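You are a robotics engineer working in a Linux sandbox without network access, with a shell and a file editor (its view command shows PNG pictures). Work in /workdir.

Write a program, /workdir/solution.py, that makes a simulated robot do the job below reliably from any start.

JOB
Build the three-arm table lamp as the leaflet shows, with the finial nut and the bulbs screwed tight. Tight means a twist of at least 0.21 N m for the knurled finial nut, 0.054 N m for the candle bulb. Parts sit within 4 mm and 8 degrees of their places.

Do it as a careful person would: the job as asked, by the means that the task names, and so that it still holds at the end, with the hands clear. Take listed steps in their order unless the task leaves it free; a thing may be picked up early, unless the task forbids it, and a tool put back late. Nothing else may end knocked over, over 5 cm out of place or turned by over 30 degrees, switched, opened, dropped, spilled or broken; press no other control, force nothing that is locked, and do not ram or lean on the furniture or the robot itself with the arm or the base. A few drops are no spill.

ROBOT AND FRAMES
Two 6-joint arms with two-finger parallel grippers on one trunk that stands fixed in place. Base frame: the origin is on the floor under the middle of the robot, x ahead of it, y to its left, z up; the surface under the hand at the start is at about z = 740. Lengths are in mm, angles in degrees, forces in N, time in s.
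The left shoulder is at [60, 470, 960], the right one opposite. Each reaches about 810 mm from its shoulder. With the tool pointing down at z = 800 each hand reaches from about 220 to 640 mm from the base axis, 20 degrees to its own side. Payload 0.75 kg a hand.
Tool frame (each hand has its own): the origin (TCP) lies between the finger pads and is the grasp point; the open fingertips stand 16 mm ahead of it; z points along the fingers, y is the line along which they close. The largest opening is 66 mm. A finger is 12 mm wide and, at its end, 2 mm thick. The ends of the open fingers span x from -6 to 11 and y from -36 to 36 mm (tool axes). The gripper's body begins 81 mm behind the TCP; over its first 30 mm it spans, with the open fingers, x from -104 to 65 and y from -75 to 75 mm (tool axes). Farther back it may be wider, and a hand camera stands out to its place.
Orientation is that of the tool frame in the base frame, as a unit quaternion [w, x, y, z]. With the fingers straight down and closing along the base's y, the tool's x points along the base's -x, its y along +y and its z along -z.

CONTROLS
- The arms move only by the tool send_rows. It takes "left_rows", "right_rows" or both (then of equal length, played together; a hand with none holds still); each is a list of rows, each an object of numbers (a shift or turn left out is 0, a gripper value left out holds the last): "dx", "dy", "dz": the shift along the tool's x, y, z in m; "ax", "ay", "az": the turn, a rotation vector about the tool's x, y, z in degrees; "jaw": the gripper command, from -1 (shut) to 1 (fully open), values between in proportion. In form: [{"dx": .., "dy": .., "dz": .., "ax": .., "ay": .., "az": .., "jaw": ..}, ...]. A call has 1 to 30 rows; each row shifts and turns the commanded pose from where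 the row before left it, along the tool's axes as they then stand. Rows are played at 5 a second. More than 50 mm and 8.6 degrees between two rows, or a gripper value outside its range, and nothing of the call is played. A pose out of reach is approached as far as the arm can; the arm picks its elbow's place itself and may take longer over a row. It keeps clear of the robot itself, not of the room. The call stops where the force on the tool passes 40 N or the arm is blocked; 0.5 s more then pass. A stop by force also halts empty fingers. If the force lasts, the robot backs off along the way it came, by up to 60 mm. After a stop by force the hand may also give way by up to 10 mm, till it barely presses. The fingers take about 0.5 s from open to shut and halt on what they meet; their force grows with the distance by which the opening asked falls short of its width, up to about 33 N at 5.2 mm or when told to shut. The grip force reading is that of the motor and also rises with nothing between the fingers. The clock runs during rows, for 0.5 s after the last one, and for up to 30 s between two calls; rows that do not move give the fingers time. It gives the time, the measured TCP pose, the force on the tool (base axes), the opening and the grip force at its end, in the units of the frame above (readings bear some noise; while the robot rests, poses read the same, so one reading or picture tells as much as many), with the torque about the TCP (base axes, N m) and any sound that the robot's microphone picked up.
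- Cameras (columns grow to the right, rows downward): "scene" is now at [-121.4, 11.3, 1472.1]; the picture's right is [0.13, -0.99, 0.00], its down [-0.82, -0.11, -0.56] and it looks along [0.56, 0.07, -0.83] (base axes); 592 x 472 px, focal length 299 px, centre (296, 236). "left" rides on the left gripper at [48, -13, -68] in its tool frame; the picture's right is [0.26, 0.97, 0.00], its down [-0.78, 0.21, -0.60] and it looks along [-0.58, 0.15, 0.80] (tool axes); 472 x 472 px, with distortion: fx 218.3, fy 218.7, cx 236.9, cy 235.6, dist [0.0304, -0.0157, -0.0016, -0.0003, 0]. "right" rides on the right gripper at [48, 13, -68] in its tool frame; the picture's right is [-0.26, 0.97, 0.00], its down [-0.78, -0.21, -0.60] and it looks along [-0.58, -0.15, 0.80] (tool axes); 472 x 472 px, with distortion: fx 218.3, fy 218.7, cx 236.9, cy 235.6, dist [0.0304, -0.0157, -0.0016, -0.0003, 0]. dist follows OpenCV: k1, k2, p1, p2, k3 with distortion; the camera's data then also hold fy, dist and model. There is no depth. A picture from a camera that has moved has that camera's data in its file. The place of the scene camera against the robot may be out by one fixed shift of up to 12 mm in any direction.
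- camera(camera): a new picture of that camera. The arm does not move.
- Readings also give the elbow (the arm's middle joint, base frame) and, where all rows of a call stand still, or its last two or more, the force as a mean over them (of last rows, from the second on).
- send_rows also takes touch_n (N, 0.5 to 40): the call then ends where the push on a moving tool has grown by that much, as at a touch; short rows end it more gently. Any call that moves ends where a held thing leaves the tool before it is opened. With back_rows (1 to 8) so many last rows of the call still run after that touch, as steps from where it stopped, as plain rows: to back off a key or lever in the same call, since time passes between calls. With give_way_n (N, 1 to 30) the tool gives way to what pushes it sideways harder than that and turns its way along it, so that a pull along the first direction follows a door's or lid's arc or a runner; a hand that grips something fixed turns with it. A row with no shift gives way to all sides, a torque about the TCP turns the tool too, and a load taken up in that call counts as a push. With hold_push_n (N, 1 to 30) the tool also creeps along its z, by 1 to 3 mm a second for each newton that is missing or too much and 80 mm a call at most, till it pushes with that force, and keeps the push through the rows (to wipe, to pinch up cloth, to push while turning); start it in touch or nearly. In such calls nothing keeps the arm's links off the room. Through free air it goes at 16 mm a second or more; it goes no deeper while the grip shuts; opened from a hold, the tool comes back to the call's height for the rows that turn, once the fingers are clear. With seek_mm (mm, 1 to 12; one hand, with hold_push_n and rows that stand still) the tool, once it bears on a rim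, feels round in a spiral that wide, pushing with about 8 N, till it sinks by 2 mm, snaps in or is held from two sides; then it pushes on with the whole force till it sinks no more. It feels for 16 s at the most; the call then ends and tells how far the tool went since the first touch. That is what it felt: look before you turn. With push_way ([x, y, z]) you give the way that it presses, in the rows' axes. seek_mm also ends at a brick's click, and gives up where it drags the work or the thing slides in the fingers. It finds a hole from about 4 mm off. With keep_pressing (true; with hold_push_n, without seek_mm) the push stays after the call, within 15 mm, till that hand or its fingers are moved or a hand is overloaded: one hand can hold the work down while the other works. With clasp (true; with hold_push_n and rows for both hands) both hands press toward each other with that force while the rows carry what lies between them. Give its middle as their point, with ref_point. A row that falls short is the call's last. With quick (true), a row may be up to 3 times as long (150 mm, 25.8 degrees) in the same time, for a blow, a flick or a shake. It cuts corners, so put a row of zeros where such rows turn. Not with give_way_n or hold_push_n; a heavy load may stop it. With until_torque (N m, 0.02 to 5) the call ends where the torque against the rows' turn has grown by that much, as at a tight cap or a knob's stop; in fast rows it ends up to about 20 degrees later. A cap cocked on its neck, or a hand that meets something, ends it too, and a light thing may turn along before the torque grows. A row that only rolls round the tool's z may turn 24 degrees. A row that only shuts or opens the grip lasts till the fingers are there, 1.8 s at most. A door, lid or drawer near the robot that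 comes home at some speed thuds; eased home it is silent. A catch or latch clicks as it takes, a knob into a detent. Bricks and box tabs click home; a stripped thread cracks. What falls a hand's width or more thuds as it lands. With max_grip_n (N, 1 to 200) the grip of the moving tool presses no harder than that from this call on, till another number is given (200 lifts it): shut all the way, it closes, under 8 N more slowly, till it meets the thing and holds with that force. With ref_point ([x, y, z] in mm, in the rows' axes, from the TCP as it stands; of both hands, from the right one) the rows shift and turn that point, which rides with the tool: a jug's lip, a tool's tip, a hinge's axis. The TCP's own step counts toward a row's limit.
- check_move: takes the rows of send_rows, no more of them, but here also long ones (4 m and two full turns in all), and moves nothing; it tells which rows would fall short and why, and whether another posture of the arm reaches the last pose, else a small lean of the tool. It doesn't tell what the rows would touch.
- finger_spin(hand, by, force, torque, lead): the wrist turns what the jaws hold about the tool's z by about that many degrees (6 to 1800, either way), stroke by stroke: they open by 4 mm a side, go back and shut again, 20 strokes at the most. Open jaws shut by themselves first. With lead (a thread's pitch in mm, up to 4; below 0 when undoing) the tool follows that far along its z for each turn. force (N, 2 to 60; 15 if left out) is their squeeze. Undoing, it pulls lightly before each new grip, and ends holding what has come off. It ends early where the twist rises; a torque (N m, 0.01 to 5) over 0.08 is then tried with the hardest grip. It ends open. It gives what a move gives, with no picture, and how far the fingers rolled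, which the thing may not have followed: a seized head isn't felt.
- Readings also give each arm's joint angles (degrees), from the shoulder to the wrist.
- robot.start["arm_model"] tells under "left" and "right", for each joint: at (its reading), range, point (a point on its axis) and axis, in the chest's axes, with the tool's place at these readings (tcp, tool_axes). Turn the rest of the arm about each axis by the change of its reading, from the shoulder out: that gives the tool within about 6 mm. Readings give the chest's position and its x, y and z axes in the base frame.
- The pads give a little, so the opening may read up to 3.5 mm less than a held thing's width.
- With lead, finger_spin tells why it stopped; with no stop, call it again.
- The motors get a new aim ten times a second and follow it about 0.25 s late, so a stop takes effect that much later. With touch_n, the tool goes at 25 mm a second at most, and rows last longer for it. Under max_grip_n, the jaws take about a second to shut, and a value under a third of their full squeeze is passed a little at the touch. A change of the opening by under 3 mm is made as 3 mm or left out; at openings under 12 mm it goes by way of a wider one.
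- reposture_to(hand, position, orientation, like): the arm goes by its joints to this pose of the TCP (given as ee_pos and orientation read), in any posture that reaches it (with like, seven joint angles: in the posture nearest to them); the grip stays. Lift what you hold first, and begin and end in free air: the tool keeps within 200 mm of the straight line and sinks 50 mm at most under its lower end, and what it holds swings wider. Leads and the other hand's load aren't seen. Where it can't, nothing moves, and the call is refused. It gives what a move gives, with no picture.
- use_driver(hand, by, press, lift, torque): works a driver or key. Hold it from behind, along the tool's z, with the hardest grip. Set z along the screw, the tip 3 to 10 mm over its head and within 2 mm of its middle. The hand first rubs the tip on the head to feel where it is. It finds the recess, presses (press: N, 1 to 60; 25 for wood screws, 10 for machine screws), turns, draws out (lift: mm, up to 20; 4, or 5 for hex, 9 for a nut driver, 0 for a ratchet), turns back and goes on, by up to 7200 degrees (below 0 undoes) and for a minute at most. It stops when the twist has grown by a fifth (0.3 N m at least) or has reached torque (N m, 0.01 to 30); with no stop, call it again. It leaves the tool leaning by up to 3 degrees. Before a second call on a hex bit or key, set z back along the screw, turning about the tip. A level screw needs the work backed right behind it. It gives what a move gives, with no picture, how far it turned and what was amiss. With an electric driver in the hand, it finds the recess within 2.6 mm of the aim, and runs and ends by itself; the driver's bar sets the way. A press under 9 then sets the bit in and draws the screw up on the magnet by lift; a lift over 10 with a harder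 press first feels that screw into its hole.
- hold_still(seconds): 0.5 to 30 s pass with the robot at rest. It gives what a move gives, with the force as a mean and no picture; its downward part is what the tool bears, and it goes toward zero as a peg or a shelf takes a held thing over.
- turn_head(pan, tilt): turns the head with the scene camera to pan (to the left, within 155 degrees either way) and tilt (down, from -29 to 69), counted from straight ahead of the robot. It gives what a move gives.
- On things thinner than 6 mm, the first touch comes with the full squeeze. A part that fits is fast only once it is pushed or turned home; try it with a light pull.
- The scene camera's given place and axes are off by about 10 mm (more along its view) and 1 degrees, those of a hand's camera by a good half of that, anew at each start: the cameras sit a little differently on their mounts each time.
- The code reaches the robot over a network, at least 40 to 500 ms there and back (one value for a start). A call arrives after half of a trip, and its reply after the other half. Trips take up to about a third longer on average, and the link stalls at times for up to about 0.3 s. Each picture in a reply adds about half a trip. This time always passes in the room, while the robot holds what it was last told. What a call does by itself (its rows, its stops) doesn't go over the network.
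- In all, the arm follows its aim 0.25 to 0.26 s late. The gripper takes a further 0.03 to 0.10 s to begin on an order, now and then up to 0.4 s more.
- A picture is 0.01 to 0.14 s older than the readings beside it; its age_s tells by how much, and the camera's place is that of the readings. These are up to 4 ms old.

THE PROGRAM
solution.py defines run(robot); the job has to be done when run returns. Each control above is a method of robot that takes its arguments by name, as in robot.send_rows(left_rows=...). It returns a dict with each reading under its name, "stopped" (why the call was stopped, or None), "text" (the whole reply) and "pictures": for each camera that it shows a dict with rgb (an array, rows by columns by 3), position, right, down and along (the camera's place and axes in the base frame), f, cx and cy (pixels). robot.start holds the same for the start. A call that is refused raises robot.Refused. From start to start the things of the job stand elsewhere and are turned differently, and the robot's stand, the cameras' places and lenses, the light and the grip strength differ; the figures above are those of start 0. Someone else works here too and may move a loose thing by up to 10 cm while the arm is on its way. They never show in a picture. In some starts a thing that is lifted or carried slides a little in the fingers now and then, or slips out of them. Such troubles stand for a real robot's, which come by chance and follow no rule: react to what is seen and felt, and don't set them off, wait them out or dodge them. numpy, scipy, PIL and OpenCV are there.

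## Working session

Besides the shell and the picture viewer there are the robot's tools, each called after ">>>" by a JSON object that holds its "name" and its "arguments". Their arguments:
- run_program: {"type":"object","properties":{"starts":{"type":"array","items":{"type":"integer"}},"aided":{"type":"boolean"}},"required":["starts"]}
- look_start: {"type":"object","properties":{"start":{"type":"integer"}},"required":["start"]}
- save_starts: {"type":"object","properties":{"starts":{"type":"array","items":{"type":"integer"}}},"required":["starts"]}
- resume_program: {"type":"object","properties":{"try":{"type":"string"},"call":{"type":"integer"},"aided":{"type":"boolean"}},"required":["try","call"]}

Start 0 reads:
clock: 0.0
left_ee_pos: [348.7, 228.7, 990.0]
left_orientation: [-0.006, 0.001, 1.0, 0.004]
left_wrist_force: [0.6, 0.0, -0.6]
left_torque: [0.02, -0.02, -0.01]
left_gripper_width: 66.0
left_gripper_force: 0.1
left_joint angles: [39.8, 5.1, 0.0, 97.2, 0.2, 78.6, 39.7]
left_elbow: [126.0, 414.9, 1253.0]
right_ee_pos: [280.5, -67.4, 1045.1]
right_orientation: [-0.004, -0.003, 1.0, -0.007]
right_wrist_force: [-0.2, 0.4, -0.5]
right_torque: [-0.04, 0.0, -0.01]
right_gripper_width: 66.0
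right_gripper_force: 0.0
right_joint angles: [61.3, 21.1, 0.0, 63.9, 0.1, 96.0, 61.0]
right_elbow: [139.0, -326.9, 1218.1]
chest position: [-0.1, -0.1, 959.9]
chest axes: [[1.0, -0.0002, 0.0], [0.0002, 1.0, 0.0], [0.0, 0.0, 1.0]]
head pan, tilt: [7.5, 55.9]
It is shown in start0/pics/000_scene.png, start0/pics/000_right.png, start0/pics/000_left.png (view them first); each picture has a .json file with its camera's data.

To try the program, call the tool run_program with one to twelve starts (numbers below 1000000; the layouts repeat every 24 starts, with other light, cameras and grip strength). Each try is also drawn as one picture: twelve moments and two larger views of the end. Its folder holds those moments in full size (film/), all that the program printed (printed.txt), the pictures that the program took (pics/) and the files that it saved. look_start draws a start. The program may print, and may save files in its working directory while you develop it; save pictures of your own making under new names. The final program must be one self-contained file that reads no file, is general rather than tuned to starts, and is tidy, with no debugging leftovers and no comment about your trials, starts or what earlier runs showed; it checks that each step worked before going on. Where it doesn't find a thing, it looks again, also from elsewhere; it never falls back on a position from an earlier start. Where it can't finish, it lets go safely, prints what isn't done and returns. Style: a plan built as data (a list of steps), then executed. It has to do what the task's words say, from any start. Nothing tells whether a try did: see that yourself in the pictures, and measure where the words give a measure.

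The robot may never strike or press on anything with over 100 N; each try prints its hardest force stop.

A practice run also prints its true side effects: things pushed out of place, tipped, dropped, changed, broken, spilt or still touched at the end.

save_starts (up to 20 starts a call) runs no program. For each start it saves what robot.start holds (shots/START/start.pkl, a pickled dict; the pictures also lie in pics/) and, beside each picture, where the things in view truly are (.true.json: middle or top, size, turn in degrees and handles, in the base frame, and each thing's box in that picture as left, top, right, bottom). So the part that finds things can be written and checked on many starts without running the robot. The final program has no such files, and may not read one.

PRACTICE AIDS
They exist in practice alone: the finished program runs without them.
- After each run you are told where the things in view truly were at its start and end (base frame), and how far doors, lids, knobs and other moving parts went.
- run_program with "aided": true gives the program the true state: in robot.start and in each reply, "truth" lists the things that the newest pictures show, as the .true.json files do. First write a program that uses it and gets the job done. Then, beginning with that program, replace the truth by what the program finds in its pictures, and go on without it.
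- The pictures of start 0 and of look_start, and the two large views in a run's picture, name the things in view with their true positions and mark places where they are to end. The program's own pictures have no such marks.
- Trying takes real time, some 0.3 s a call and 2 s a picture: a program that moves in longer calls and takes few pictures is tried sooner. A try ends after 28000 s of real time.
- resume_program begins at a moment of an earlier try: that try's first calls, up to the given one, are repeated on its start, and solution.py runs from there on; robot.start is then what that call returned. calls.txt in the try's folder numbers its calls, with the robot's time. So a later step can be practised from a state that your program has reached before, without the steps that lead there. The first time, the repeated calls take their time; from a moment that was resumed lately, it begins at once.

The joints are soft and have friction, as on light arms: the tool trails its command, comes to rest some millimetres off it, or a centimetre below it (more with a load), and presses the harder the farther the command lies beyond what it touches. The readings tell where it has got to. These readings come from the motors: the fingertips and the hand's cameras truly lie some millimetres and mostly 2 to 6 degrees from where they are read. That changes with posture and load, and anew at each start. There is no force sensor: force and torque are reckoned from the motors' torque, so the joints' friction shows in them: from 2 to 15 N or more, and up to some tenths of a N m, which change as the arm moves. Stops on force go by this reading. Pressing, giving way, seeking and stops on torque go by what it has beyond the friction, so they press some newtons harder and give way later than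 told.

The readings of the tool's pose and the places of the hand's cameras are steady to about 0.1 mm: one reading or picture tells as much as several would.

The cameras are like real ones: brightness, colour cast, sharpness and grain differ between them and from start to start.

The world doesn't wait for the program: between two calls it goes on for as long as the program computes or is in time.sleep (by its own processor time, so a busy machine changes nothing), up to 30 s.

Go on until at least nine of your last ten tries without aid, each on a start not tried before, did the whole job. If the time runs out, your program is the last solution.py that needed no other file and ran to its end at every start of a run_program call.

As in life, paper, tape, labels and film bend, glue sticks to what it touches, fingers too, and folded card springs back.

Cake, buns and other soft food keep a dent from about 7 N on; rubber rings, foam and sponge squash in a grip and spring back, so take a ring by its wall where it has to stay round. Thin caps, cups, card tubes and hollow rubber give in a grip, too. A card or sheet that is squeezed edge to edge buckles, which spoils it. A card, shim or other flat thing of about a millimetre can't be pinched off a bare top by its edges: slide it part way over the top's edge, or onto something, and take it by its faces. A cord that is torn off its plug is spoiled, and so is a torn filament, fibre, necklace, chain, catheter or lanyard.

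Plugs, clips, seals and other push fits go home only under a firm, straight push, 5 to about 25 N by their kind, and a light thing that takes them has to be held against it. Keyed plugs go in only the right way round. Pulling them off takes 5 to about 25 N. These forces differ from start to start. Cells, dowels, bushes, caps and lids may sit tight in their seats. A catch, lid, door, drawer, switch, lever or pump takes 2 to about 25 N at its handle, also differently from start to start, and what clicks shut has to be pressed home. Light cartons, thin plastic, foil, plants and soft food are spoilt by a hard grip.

```bash
cd /workdir; ls -laR . | head -50; cat start0/pics/*.json
```

```text
.:
total 16
drwxr-xr-x  4 agent agent 4096 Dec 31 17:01 .
drwxr-xr-x 22 root  root  4096 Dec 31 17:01 ..
drwxr-xr-x  2 agent agent 4096 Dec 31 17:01 pics
drwxr-xr-x  3 agent agent 4096 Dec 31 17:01 start0

./pics:
total 8
drwxr-xr-x 2 agent agent 4096 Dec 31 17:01 .
drwxr-xr-x 4 agent agent 4096 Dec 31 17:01 ..

./start0:
total 12
drwxr-xr-x 3 agent agent 4096 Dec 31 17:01 .
drwxr-xr-x 4 agent agent 4096 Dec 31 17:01 ..
drwxr-xr-x 2 agent agent 4096 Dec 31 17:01 pics

./start0/pics:
total 1016
drwxr-xr-x 2 agent agent   4096 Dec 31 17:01 .
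drwxr-xr-x 3 agent agent   4096 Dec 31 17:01 ..
-rw-r--r-- 1 agent agent    275 Jan  1  1970 000_left.json
-rw-r--r-- 1 agent agent 285012 Jan  1  1970 000_left.png
-rw-r--r-- 1 agent agent    276 Jan  1  1970 000_right.json
-rw-r--r-- 1 agent agent 287088 Jan  1  1970 000_right.png
-rw-r--r-- 1 agent agent    196 Jan  1  1970 000_scene.json
-rw-r--r-- 1 agent agent 442317 Jan  1  1970 000_scene.png
{"position": [301.6, 215.8, 1057.4], "right": [-0.2562, 0.9666, 0.0103], "down": [0.7829, 0.2013, 0.5886], "along": [0.567, 0.1589, -0.8083], "f": 218.3, "cx": 236.9, "cy": 235.6, "fy": 218.7, "dist": [0.0304, -0.0157, -0.0016, -0.0003, 0], "model": "radial", "age_s": 0.044}{"position": [234.2, -54.4, 1113.5], "right": [0.25, 0.9681, -0.0151], "down": [0.7816, -0.1925, 0.5933], "along": [0.5715, -0.1601, -0.8049], "f": 218.3, "cx": 236.9, "cy": 235.6, "fy": 218.7, "dist": [0.0304, -0.0157, -0.0016, -0.0003, 0], "model": "radial", "age_s": 0.053}{"position": [-121.4, 11.3, 1472.1], "right": [0.1308, -0.9914, 0.0], "down": [-0.8211, -0.1083, -0.5605], "along": [0.5557, 0.0733, -0.8282], "f": 298.6, "cx": 296.0, "cy": 236.0, "age_s": 0.033}
```

View /workdir/start0/pics/000_scene.png

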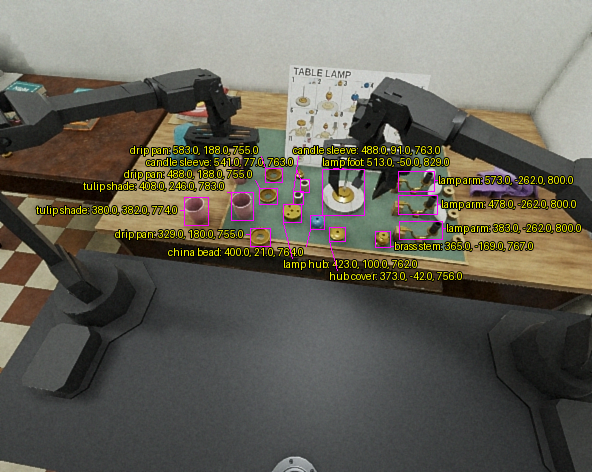

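View /workdir/start0/pics/000_right.png

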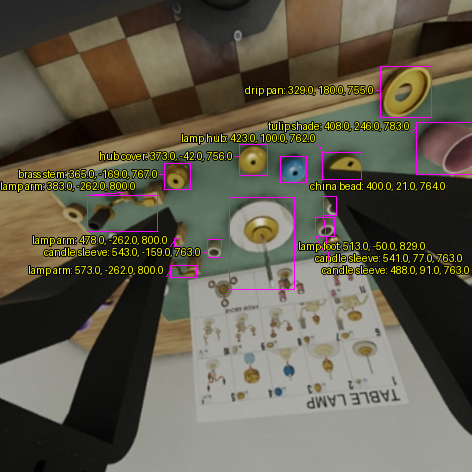

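View /workdir/start0/pics/000_left.png

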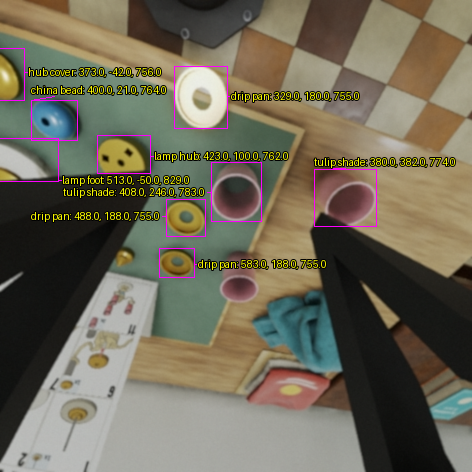

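>>> {"name": "save_starts", "arguments": {"starts": [0,1,2,3,4,5,6,7,8,9,10,11]}}

```text
shots/0: start.pkl, pics/000_scene.true.json, pics/000_right.true.json, pics/000_left.true.json
shots/1: start.pkl, pics/000_scene.true.json, pics/000_right.true.json, pics/000_left.true.json
shots/2: start.pkl, pics/000_scene.true.json, pics/000_right.true.json, pics/000_left.true.json
shots/3: start.pkl, pics/000_scene.true.json, pics/000_right.true.json, pics/000_left.true.json
shots/4: start.pkl, pics/000_scene.true.json, pics/000_right.true.json, pics/000_left.true.json
shots/5: start.pkl, pics/000_scene.true.json, pics/000_right.true.json, pics/000_left.true.json
shots/6: start.pkl, pics/000_scene.true.json, pics/000_right.true.json, pics/000_left.true.json
shots/7: start.pkl, pics/000_scene.true.json, pics/000_right.true.json, pics/000_left.true.json
shots/8: start.pkl, pics/000_scene.true.json, pics/000_right.true.json, pics/000_left.true.json
shots/9: start.pkl, pics/000_scene.true.json, pics/000_right.true.json, pics/000_left.true.json
shots/10: start.pkl, pics/000_scene.true.json, pics/000_right.true.json, pics/000_left.true.json
shots/11: start.pkl, pics/000_scene.true.json, pics/000_right.true.json, pics/000_left.true.json
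```

```bash
cd /workdir; nproc; free -g; python3 -c "import sys, numpy, scipy, cv2, PIL; print(sys.version, numpy.__version__, scipy.__version__, cv2.__version__, PIL.__version__)"; pip list 2>/dev/null
```

```text
2
               total        used        free      shared  buff/cache   available
Mem:               3           0           3           0           0           3
Swap:              0           0           0
3.13.15 (main, Aug  5 2026, 12:25:43) [GCC 15.3.0] 2.3.5 1.16.1 4.12.0 12.3.0
```

```bash
cd /workdir; ls shots/0/pics; cat shots/0/pics/000_scene.true.json; echo; python3 -c "
import pickle
d=pickle.load(open('shots/0/start.pkl','rb'))
for k,v in d.items():
    if k=='pictures':
        for c,p in v.items(): print(c,{a:(b if a!='rgb' else b.shape) for a,b in p.items()})
    else: print(k,v)
"; python3 -m pip list 2>/dev/null; ls $(python3 -c "import site;print(site.getsitepackages()[0])"); which gcc g++ cc
```

```text
000_left.json
000_left.png
000_left.true.json
000_right.json
000_right.png
000_right.true.json
000_scene.json
000_scene.png
000_scene.true.json
{"time_s": 0.0, "things": [{"name": "lamp foot", "centre": [513.0, -50.0, 829.0], "size": [132.0, 132.0, 160.0], "yaw": -90.0, "tilt": 0, "foot_top_z": [749.0, 909.0], "box": [322, 169, 364, 215]}, {"name": "brass stem", "centre": [365.0, -169.0, 767.0], "size": [41.0, 41.0, 36.0], "yaw": 66.0, "tilt": 0, "foot_top_z": [749.0, 785.0], "box": [375, 231, 390, 247]}, {"name": "china bead", "centre": [400.0, 21.0, 764.0], "size": [41.0, 41.0, 30.0], "yaw": -114.0, "tilt": 0, "foot_top_z": [749.0, 779.0], "box": [310, 215, 324, 229]}, {"name": "lamp hub", "centre": [423.0, 100.0, 762.0], "size": [56.0, 56.0, 26.0], "yaw": -90.0, "tilt": 0, "foot_top_z": [749.0, 775.0], "box": [283, 204, 301, 222]}, {"name":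 "hub cover", "centre": [373.0, -42.0, 756.0], "size": [47.0, 47.0, 14.0], "yaw": -90.0, "tilt": 0, "foot_top_z": [749.0, 763.0], "box": [329, 227, 345, 241]}, {"name": "lamp arm", "centre": [383.0, -262.0, 800.0], "size": [103.0, 31.0, 79.0], "yaw": -90.0, "tilt": 2, "foot_top_z": [759.0, 841.0], "box": [399, 221, 442, 239]}, {"name": "drip pan", "centre": [329.0, 180.0, 755.0], "size": [58.0, 58.0, 12.0], "yaw": 77.0, "tilt": 0, "foot_top_z": [749.0, 761.0], "box": [250, 228, 270, 246]}, {"name": "candle sleeve", "centre": [541.0, 77.0, 763.0], "size": [29.0, 29.0, 28.0], "yaw": 12.0, "tilt": 0, "foot_top_z": [749.0, 777.0], "box": [300, 179, 309, 192]}, {"name": "tulip shade", "centre": [408.0, 246.0, 783.0], "size": [57.0, 54.0, 68.0], "yaw": 79.0, "tilt": 0, "foot_top_z": [749.0, 817.0], "box": [231, 192, 253, 220]}, {"name": "lamp arm", "centre": [478.0, -262.0, 800.0], "size": [103.0, 31.0, 79.0], "yaw": -90.0, "tilt": 2, "foot_top_z": [759.0, 841.0], "box": [398, 195, 437, 214]}, {"name": "drip pan", "centre": [488.0, 188.0, 755.0], "size": [58.0, 58.0, 12.0], "yaw": -90.0, "tilt": 0, "foot_top_z": [749.0, 761.0], "box": [259, 188, 277, 204]}, {"name": "candle sleeve", "centre": [488.0, 91.0, 763.0], "size": [29.0, 29.0, 28.0], "yaw": 56.0, "tilt": 0, "foot_top_z": [749.0, 777.0], "box": [293, 191, 303, 204]}, {"name": "tulip shade", "centre": [380.0, 382.0, 774.0], "size": [57.0, 54.0, 68.0], "yaw": -44.0, "tilt": 0, "foot_top_z": [740.0, 808.0], "box": [184, 197, 208, 225]}, {"name": "lamp arm", "centre": [573.0, -262.0, 800.0], "size": [103.0, 31.0, 79.0], "yaw": -90.0, "tilt": 2, "foot_top_z": [759.0, 841.0], "box": [398, 171, 434, 191]}, {"name": "drip pan", "centre": [583.0, 188.0, 755.0], "size": [58.0, 58.0, 12.0], "yaw": -90.0, "tilt": 0, "foot_top_z": [749.0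, 761.0], "box": [265, 168, 282, 182]}, {"name": "candle sleeve", "centre": [543.0, -159.0, 763.0], "size": [29.0, 29.0, 28.0], "yaw": -45.0, "tilt": 0, "foot_top_z": [749.0, 777.0]}]}
stopped None
text clock: 0.0
left_ee_pos: [348.7, 228.7, 990.0]
left_orientation: [-0.006, 0.001, 1.0, 0.004]
left_wrist_force: [0.6, 0.0, -0.6]
left_torque: [0.02, -0.02, -0.01]
left_gripper_width: 66.0
left_gripper_force: 0.1
left_joint angles: [39.8, 5.1, 0.0, 97.2, 0.2, 78.6, 39.7]
left_elbow: [126.0, 414.9, 1253.0]
right_ee_pos: [280.5, -67.4, 1045.1]
right_orientation: [-0.004, -0.003, 1.0, -0.007]
right_wrist_force: [-0.2, 0.4, -0.5]
right_torque: [-0.04, 0.0, -0.01]
right_gripper_width: 66.0
right_gripper_force: 0.0
right_joint angles: [61.3, 21.1, 0.0, 63.9, 0.1, 96.0, 61.0]
right_elbow: [139.0, -326.9, 1218.1]
chest position: [-0.1, -0.1, 959.9]
chest axes: [[1.0, -0.0002, 0.0], [0.0002, 1.0, 0.0], [0.0, 0.0, 1.0]]
head pan, tilt: [7.5, 55.9]
clock 0.0
left_ee_pos [348.7, 228.7, 990.0]
left_orientation [-0.006, 0.001, 1.0, 0.004]
left_wrist_force [0.6, 0.0, -0.6]
left_torque [0.02, -0.02, -0.01]
left_gripper_width 66.0
left_gripper_force 0.1
left_joint angles [39.8, 5.1, 0.0, 97.2, 0.2, 78.6, 39.7]
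left_elbow [126.0, 414.9, 1253.0]
right_ee_pos [280.5, -67.4, 1045.1]
right_orientation [-0.004, -0.003, 1.0, -0.007]
right_wrist_force [-0.2, 0.4, -0.5]
right_torque [-0.04, 0.0, -0.01]
right_gripper_width 66.0
right_gripper_force 0.0
right_joint angles [61.3, 21.1, 0.0, 63.9, 0.1, 96.0, 61.0]
right_elbow [139.0, -326.9, 1218.1]
chest position [-0.1, -0.1, 959.9]
chest axes [[1.0, -0.0002, 0.0], [0.0002, 1.0, 0.0], [0.0, 0.0, 1.0]]
head pan, tilt [7.5, 55.9]
scene {'position': array([-121.4,   11.3, 1472.1]), 'right': array([ 0.1308, -0.9914,  0.    ]), 'down': array([-0.8211, -0.1083, -0.5605]), 'along': array([ 0.5557,  0.0733, -0.8282]), 'f': 298.6, 'cx': 296.0, 'cy': 236.0, 'age_s': 0.033, 'rgb': (472, 592, 3)}
right {'position': array([ 234.2,  -54.4, 1113.5]), 'right': array([ 0.25  ,  0.9681, -0.0151]), 'down': array([ 0.7816, -0.1925,  0.5933]), 'along': array([ 0.5715, -0.1601, -0.8049]), 'f': 218.3, 'cx': 236.9, 'cy': 235.6, 'fy': 218.7, 'dist': array([ 0.0304, -0.0157, -0.0016, -0.0003,  0.    ]), 'model': 'radial', 'age_s': 0.053, 'rgb': (472, 472, 3)}
left {'position': array([ 301.6,  215.8, 1057.4]), 'right': array([-0.2562,  0.9666,  0.0103]), 'down': array([0.7829, 0.2013, 0.5886]), 'along': array([ 0.567 ,  0.1589, -0.8083]), 'f': 218.3, 'cx': 236.9, 'cy': 235.6, 'fy': 218.7, 'dist': array([ 0.0304, -0.0157, -0.0016, -0.0003,  0.    ]), 'model': 'radial', 'age_s': 0.044, 'rgb': (472, 472, 3)}
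arm_model {'left': {'at': [39.81, 5.13, 0.0, 97.16, 0.16, 78.56, 39.67], 'range': [[-175.0, 175.0], [-104.0, 70.0], [0.0, 0.0], [2.0, 178.0], [-175.0, 175.0], [-105.0, 126.0], [-175.0, 175.0]], 'point': [[60.0, 470.0, -48.0], [60.0, 470.0, 0.0], [60.0, 470.0, 0.0], [126.2, 414.9, 293.5], [276.3, 289.7, 250.9], [351.3, 227.2, 229.6], [349.9, 227.9, 124.9]], 'axis': [[0.0, 0.0, -1.0], [0.6403, 0.7681, 0.0], [0.0, 0.0, 0.0], [0.6403, 0.7681, 0.0], [-0.7505, 0.6256, 0.2128], [0.6398, 0.7685, -0.0027], [0.013, -0.0074, 0.9999]], 'slides': [False, False, False, False, False, False, False], 'tcp': [348.8, 228.6, 29.9], 'tool_axes': [[-0.9999, 0.0011, 0.0123], [0.0012, 1.0, 0.0074], [-0.0122, 0.0074, -0.9999]]}, 'right': {'at': [61.28, 21.1, 0.0, 63.87, 0.06, 95.96, 60.97], 'range': [[-175.0, 175.0], [-104.0, 70.0], [0.0, 0.0], [2.0, 178.0], [-175.0, 175.0], [-105.0, 126.0], [-175.0, 175.0]], 'point': [[60.0, -470.0, -48.1], [60.0, -470.0, 0.0], [60.0, -470.0, 0.0], [138.6, -326.6, 258.5], [234.3, -151.9, 276.0], [282.2, -64.5, 284.8], [281.3, -65.9, 180.1]], 'axis': [[0.0, 0.0, 1.0], [-0.8769, 0.4806, 0.0], [0.0, 0.0, 0.0], [-0.8769, 0.4806, 0.0], [0.4787, 0.8736, 0.0878], [-0.877, 0.4805, 0.001], [-0.0087, -0.0137, -0.9999]], 'slides': [False, False, False, False, False, False, False], 'tcp': [280.6, -67.2, 85.1], 'tool_axes': [[-1.0, -0.0046, 0.008], [-0.0047, 0.9999, -0.0136], [-0.0079, -0.0137, -0.9999]]}}
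OpenGL
PIL
__pycache__
absl
absl_py-2.2.2.dist-info
etils
etils-1.12.0.dist-info
fsspec
fsspec-2024.12.0.dist-info
glfw
glfw-2.10.0.dist-info
importlib_resources
importlib_resources-6.4.4.dist-info
mujoco
mujoco-3.10.0.dist-info
mujoco.libs
numpy
numpy-2.3.5.dist-info
numpy.libs
pillow-12.3.0.dist-info
pillow.libs
pyopengl-3.1.10.dist-info
scipy
scipy-1.16.1.dist-info
scipy.libs
typing_extensions-4.15.0.dist-info
typing_extensions.py
zipp
zipp-3.21.0.dist-infowhich: no gcc in (/usr/local/sbin:/usr/local/bin:/usr/sbin:/usr/bin:/sbin:/bin)
which: no g++ in (/usr/local/sbin:/usr/local/bin:/usr/sbin:/usr/bin:/sbin:/bin)
which: no cc in (/usr/local/sbin:/usr/local/bin:/usr/sbin:/usr/bin:/sbin:/bin)
```

>>> {"name": "look_start", "arguments": {"start": 1}}

```text
clock: 0.0
left_ee_pos: [319.8, 149.9, 1045.3]
left_orientation: [-0.005, 0.002, 1.0, 0.007]
left_wrist_force: [0.0, 0.4, 0.6]
left_torque: [-0.03, 0.0, 0.01]
left_gripper_width: 66.0
left_gripper_force: 0.1
left_joint angles: [50.9, 11.0, 0.0, 78.6, 0.0, 91.4, 50.7]
left_elbow: [133.2, 380.0, 1243.2]
right_ee_pos: [335.7, -106.5, 1032.1]
right_orientation: [-0.005, -0.003, 1.0, -0.006]
right_wrist_force: [0.4, -0.6, -0.4]
right_torque: [0.01, 0.01, 0.03]
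right_gripper_width: 66.0
right_gripper_force: 0.0
right_joint angles: [52.8, 20.2, 0.0, 67.6, 0.1, 93.0, 52.4]
right_elbow: [156.9, -343.1, 1220.9]
chest position: [0.0, -0.0, 960.1]
chest axes: [[1.0, -0.0002, 0.0], [0.0002, 1.0, 0.0], [0.0, 0.0, 1.0]]
head pan, tilt: [0.6, 54.5]
pictures: runs/002_start1/pics/000_scene.png, runs/002_start1/pics/000_right.png, runs/002_start1/pics/000_left.png
```

```bash
cd /workdir; mkdir -p dev; python3 -c "
from PIL import Image
ims=[Image.open(f'shots/{i}/pics/000_scene.png').crop((130,40,560,300)).resize((860,520),Image.LANCZOS) for i in range(12)]
for k in range(2):
    W=Image.new('RGB',(1720,1560))
    for j in range(6): W.paste(ims[k*6+j],((j%2)*860,(j//2)*520))
    W.save(f'dev/m{k}.png')
"; cat shots/0/pics/000_left.true.json; echo; cat shots/0/pics/000_right.true.json
```

```text
{"time_s": 0.0, "things": [{"name": "lamp foot", "centre": [513.0, -50.0, 829.0], "size": [132.0, 132.0, 160.0], "yaw": -90.0, "tilt": 0, "foot_top_z": [749.0, 909.0], "box": [-13, 138, 58, 181]}, {"name": "brass stem", "centre": [365.0, -169.0, 767.0], "size": [41.0, 41.0, 36.0], "yaw": 66.0, "tilt": 0, "foot_top_z": [749.0, 785.0]}, {"name": "china bead", "centre": [400.0, 21.0, 764.0], "size": [41.0, 41.0, 30.0], "yaw": -114.0, "tilt": 0, "foot_top_z": [749.0, 779.0], "box": [31, 100, 77, 140]}, {"name": "lamp hub", "centre": [423.0, 100.0, 762.0], "size": [56.0, 56.0, 26.0], "yaw": -90.0, "tilt": 0, "foot_top_z": [749.0, 775.0], "box": [97, 135, 150, 173]}, {"name": "hub cover", "centre": [373.0, -42.0, 756.0], "size": [47.0, 47.0, 14.0], "yaw": -90.0, "tilt": 0, "foot_top_z": [749.0, 763.0], "box": [-12, 48, 24, 100]}, {"name": "lamp arm", "centre": [383.0, -262.0, 800.0], "size": [103.0, 31.0, 79.0], "yaw": -90.0, "tilt": 2, "foot_top_z":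 [759.0, 841.0]}, {"name": "drip pan", "centre": [329.0, 180.0, 755.0], "size": [58.0, 58.0, 12.0], "yaw": 77.0, "tilt": 0, "foot_top_z": [749.0, 761.0], "box": [174, 66, 227, 128]}, {"name": "candle sleeve", "centre": [541.0, 77.0, 763.0], "size": [29.0, 29.0, 28.0], "yaw": 12.0, "tilt": 0, "foot_top_z": [749.0, 777.0]}, {"name": "tulip shade", "centre": [408.0, 246.0, 783.0], "size": [57.0, 54.0, 68.0], "yaw": 79.0, "tilt": 0, "foot_top_z": [749.0, 817.0], "box": [211, 162, 261, 221]}, {"name": "lamp arm", "centre": [478.0, -262.0, 800.0], "size": [103.0, 31.0, 79.0], "yaw": -90.0, "tilt": 2, "foot_top_z": [759.0, 841.0]}, {"name": "drip pan", "centre": [488.0, 188.0, 755.0], "size": [58.0, 58.0, 12.0], "yaw": -90.0, "tilt": 0, "foot_top_z": [749.0, 761.0], "box": [166, 199, 205, 236]}, {"name": "candle sleeve", "centre": [488.0, 91.0, 763.0], "size": [29.0, 29.0, 28.0], "yaw": 56.0, "tilt": 0, "foot_top_z": [749.0, 777.0]}, {"name": "tulip shade", "centre": [380.0, 382.0, 774.0], "size": [57.0, 54.0, 68.0], "yaw": -44.0, "tilt": 0, "foot_top_z": [740.0, 808.0], "box": [314, 169, 376, 226]}, {"name": "lamp arm", "centre": [573.0, -262.0, 800.0], "size": [103.0, 31.0, 79.0], "yaw": -90.0, "tilt": 2, "foot_top_z": [759.0, 841.0]}, {"name": "drip pan", "centre": [583.0, 188.0, 755.0], "size": [58.0, 58.0, 12.0], "yaw": -90.0, "tilt": 0, "foot_top_z": [749.0, 761.0], "box": [159, 248, 194, 277]}, {"name": "candle sleeve", "centre": [543.0, -159.0, 763.0], "size": [29.0, 29.0, 28.0], "yaw": -45.0, "tilt": 0, "foot_top_z": [749.0, 777.0]}]}
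{"time_s": 0.0, "things": [{"name": "lamp foot", "centre": [513.0, -50.0, 829.0], "size": [132.0, 132.0, 160.0], "yaw": -90.0, "tilt": 0, "foot_top_z": [749.0, 909.0], "box": [229, 197, 294, 289]}, {"name": "brass stem", "centre": [365.0, -169.0, 767.0], "size": [41.0, 41.0, 36.0], "yaw": 66.0, "tilt": 0, "foot_top_z": [749.0, 785.0], "box": [164, 163, 190, 189]}, {"name": "china bead", "centre": [400.0, 21.0, 764.0], "size": [41.0, 41.0, 30.0], "yaw": -114.0, "tilt": 0, "foot_top_z": [749.0, 779.0], "box": [280, 156, 306, 182]}, {"name": "lamp hub", "centre": [423.0, 100.0, 762.0], "size": [56.0, 56.0, 26.0], "yaw": -90.0, "tilt": 0, "foot_top_z": [749.0, 775.0], "box": [322, 152, 361, 179]}, {"name": "hub cover", "centre": [373.0, -42.0, 756.0], "size": [47.0, 47.0, 14.0], "yaw": -90.0, "tilt": 0, "foot_top_z": [749.0, 763.0], "box": [239, 144, 267, 175]}, {"name": "lamp arm", "centre": [383.0, -262.0, 800.0], "size": [103.0, 31.0, 79.0], "yaw": -90.0, "tilt": 2, "foot_top_z": [759.0, 841.0], "box": [87, 195, 157, 231]}, {"name": "drip pan", "centre": [329.0, 180.0, 755.0], "size": [58.0, 58.0, 12.0], "yaw": 77.0, "tilt": 0, "foot_top_z": [749.0, 761.0], "box": [380, 66, 431, 117]}, {"name": "candle sleeve", "centre": [541.0, 77.0, 763.0], "size": [29.0, 29.0, 28.0], "yaw": 12.0, "tilt": 0, "foot_top_z": [749.0, 777.0], "box": [315, 217, 334, 236]}, {"name": "tulip shade", "centre": [408.0, 246.0, 783.0], "size": [57.0, 54.0, 68.0], "yaw": 79.0, "tilt": 0, "foot_top_z": [749.0, 817.0], "box": [416, 122, 486, 174]}, {"name": "lamp arm", "centre": [478.0, -262.0, 800.0], "size": [103.0, 31.0, 79.0], "yaw": -90.0, "tilt": 2, "foot_top_z": [759.0, 841.0], "box": [174, 238, 179, 246]}, {"name": "drip pan", "centre": [488.0, 188.0, 755.0], "size": [58.0, 58.0, 12.0], "yaw":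 -90.0, "tilt": 0, "foot_top_z": [749.0, 761.0]}, {"name": "candle sleeve", "centre": [488.0, 91.0, 763.0], "size": [29.0, 29.0, 28.0], "yaw": 56.0, "tilt": 0, "foot_top_z": [749.0, 777.0], "box": [323, 196, 336, 215]}, {"name": "tulip shade", "centre": [380.0, 382.0, 774.0], "size": [57.0, 54.0, 68.0], "yaw": -44.0, "tilt": 0, "foot_top_z": [740.0, 808.0]}, {"name": "lamp arm", "centre": [573.0, -262.0, 800.0], "size": [103.0, 31.0, 79.0], "yaw": -90.0, "tilt": 2, "foot_top_z": [759.0, 841.0], "box": [170, 265, 196, 277]}, {"name": "drip pan", "centre": [583.0, 188.0, 755.0], "size": [58.0, 58.0, 12.0], "yaw": -90.0, "tilt": 0, "foot_top_z": [749.0, 761.0]}, {"name": "candle sleeve", "centre": [543.0, -159.0, 763.0], "size": [29.0, 29.0, 28.0], "yaw": -45.0, "tilt": 0, "foot_top_z": [749.0, 777.0], "box": [207, 239, 221, 257]}]}
```

View /workdir/dev/m0.png

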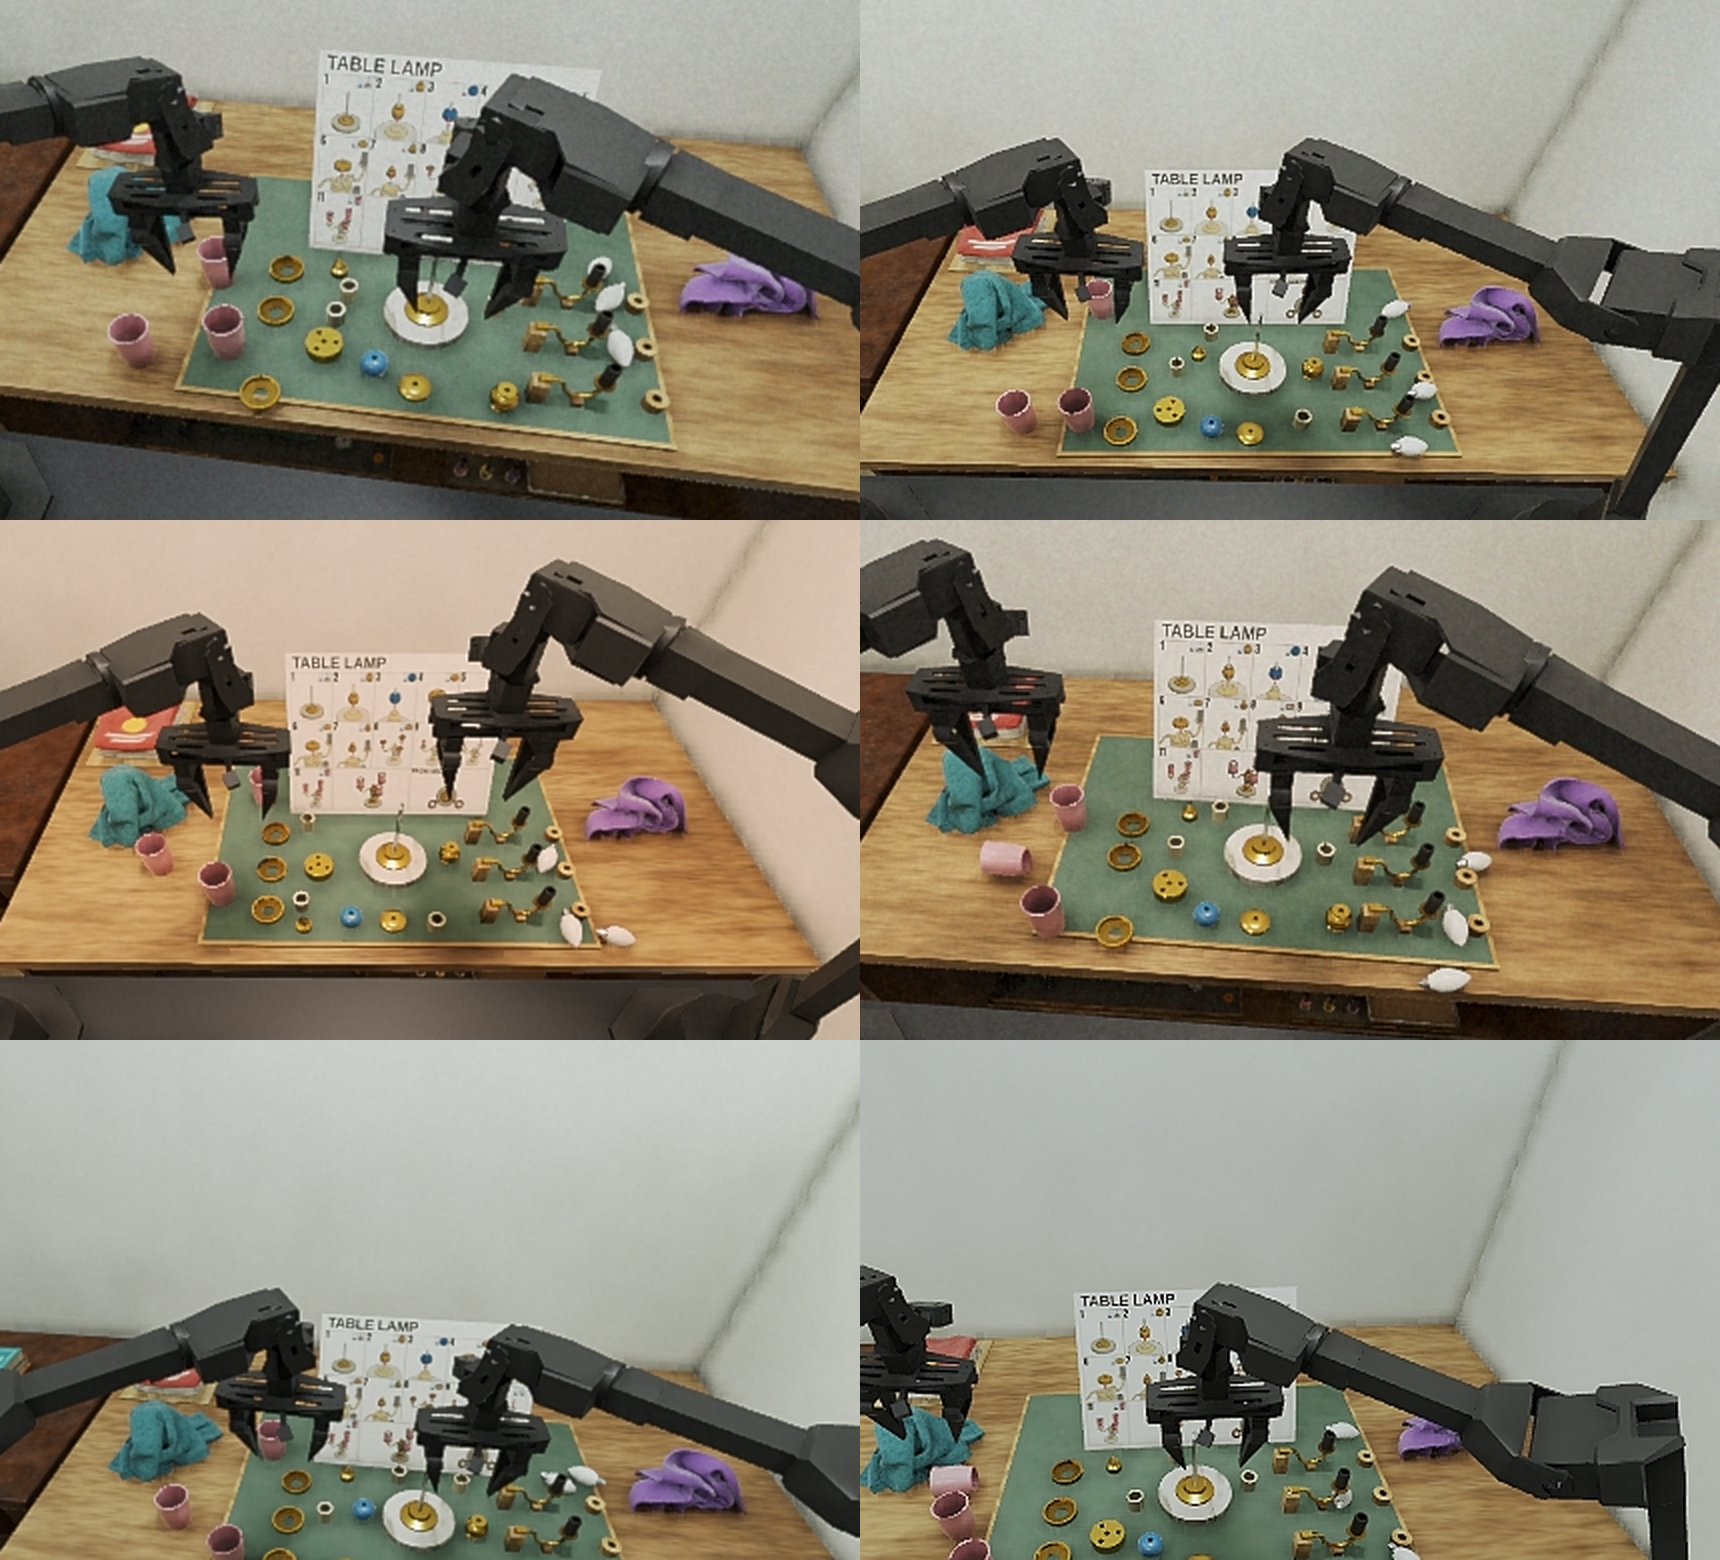

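View /workdir/dev/m1.png

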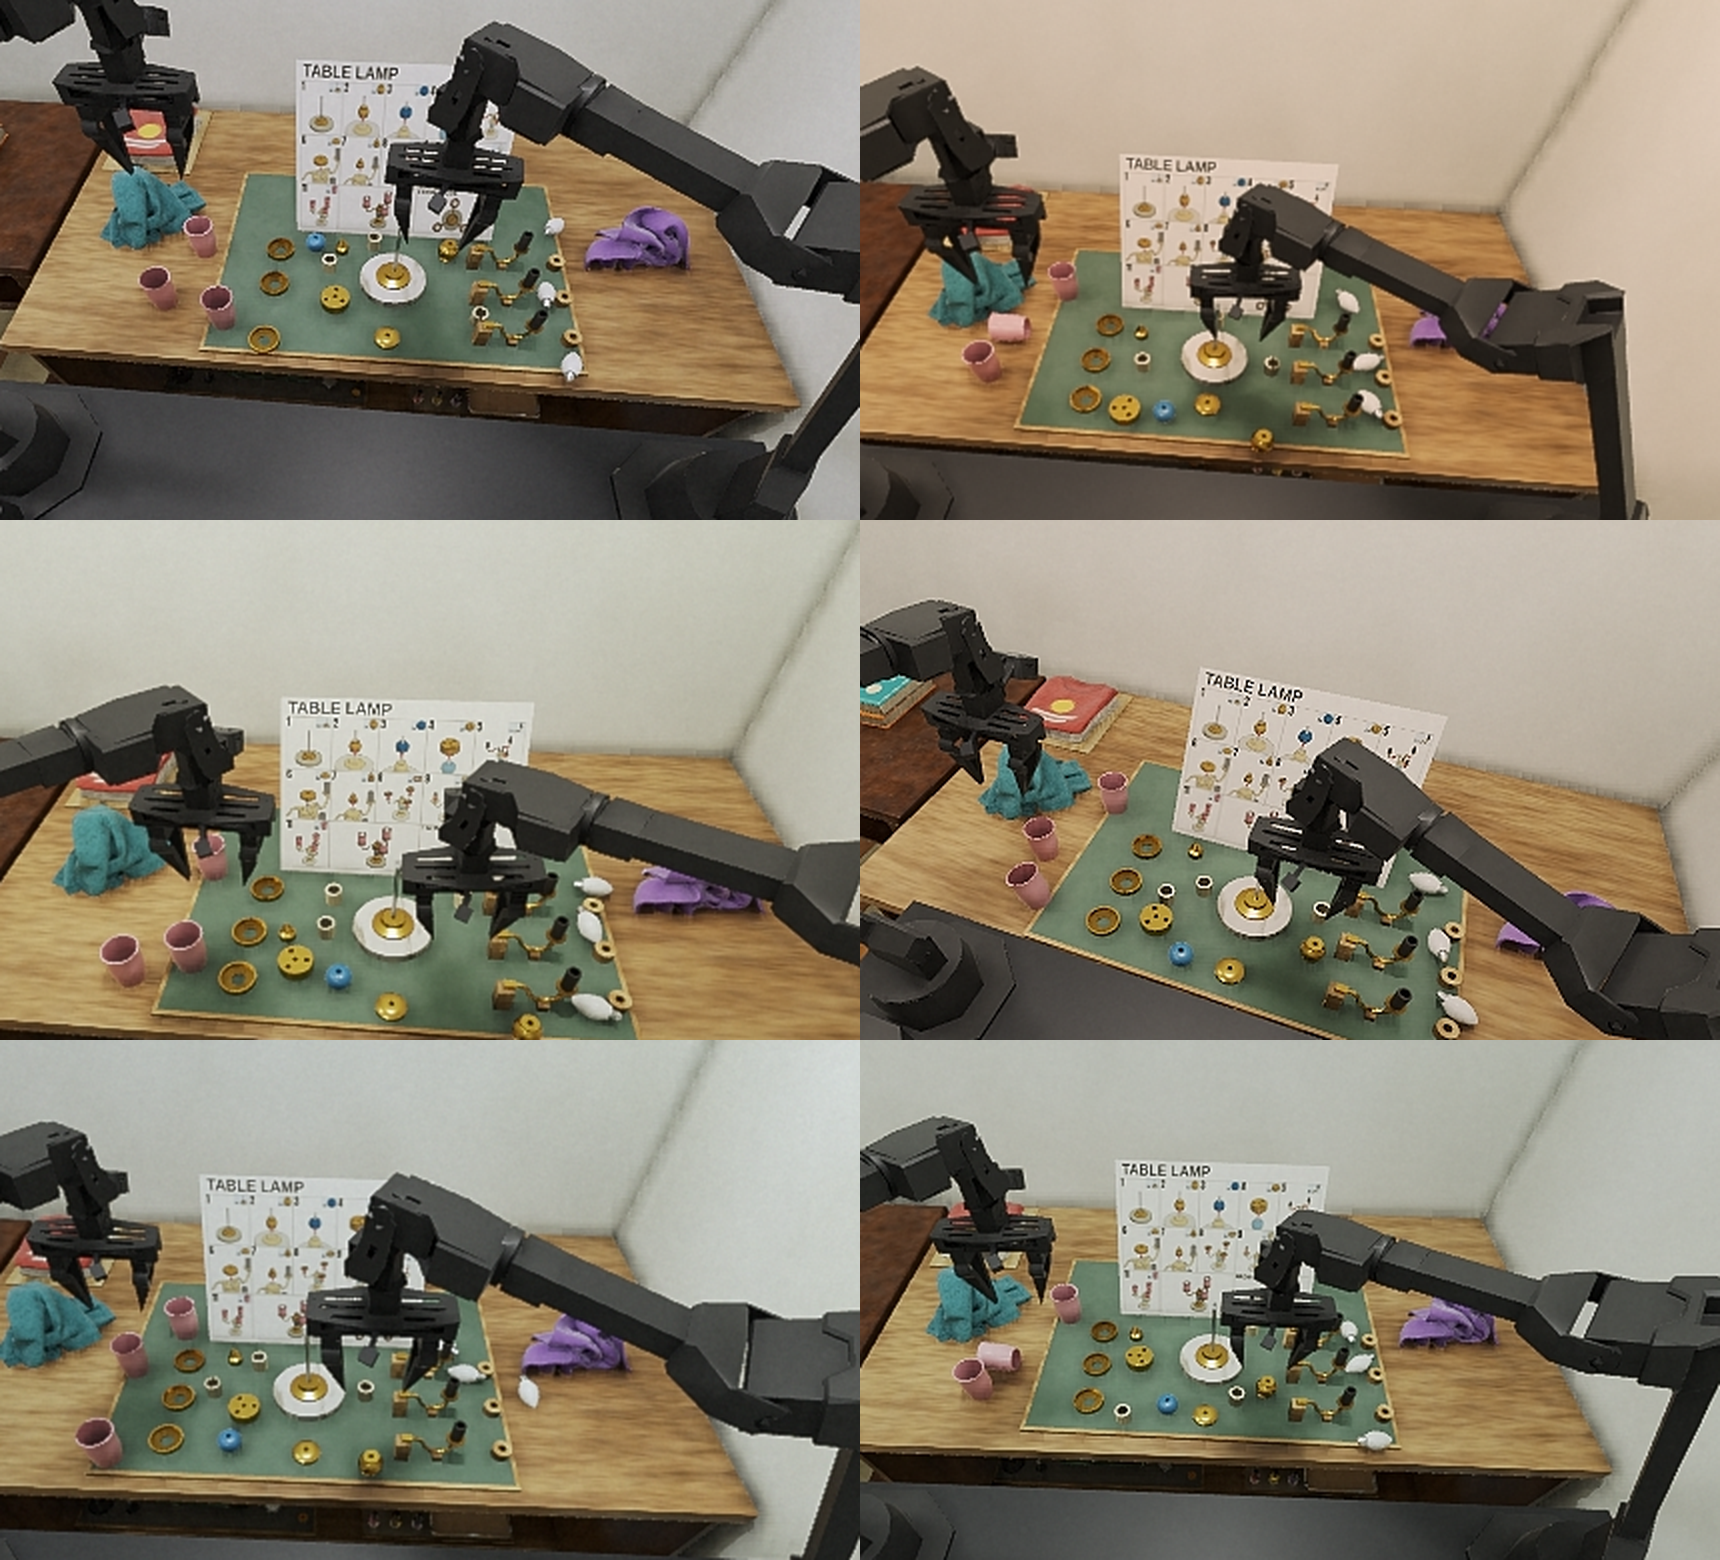

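>>> {"name": "save_starts", "arguments": {"starts": [12,13,14,15,16,17,18,19,20,21,22,23]}}

```text
shots/12: start.pkl, pics/000_scene.true.json, pics/000_right.true.json, pics/000_left.true.json
shots/13: start.pkl, pics/000_scene.true.json, pics/000_right.true.json, pics/000_left.true.json
shots/14: start.pkl, pics/000_scene.true.json, pics/000_right.true.json, pics/000_left.true.json
shots/15: start.pkl, pics/000_scene.true.json, pics/000_right.true.json, pics/000_left.true.json
shots/16: start.pkl, pics/000_scene.true.json, pics/000_right.true.json, pics/000_left.true.json
shots/17: start.pkl, pics/000_scene.true.json, pics/000_right.true.json, pics/000_left.true.json
shots/18: start.pkl, pics/000_scene.true.json, pics/000_right.true.json, pics/000_left.true.json
shots/19: start.pkl, pics/000_scene.true.json, pics/000_right.true.json, pics/000_left.true.json
shots/20: start.pkl, pics/000_scene.true.json, pics/000_right.true.json, pics/000_left.true.json
shots/21: start.pkl, pics/000_scene.true.json, pics/000_right.true.json, pics/000_left.true.json
shots/22: start.pkl, pics/000_scene.true.json, pics/000_right.true.json, pics/000_left.true.json
shots/23: start.pkl, pics/000_scene.true.json, pics/000_right.true.json, pics/000_left.true.json
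```

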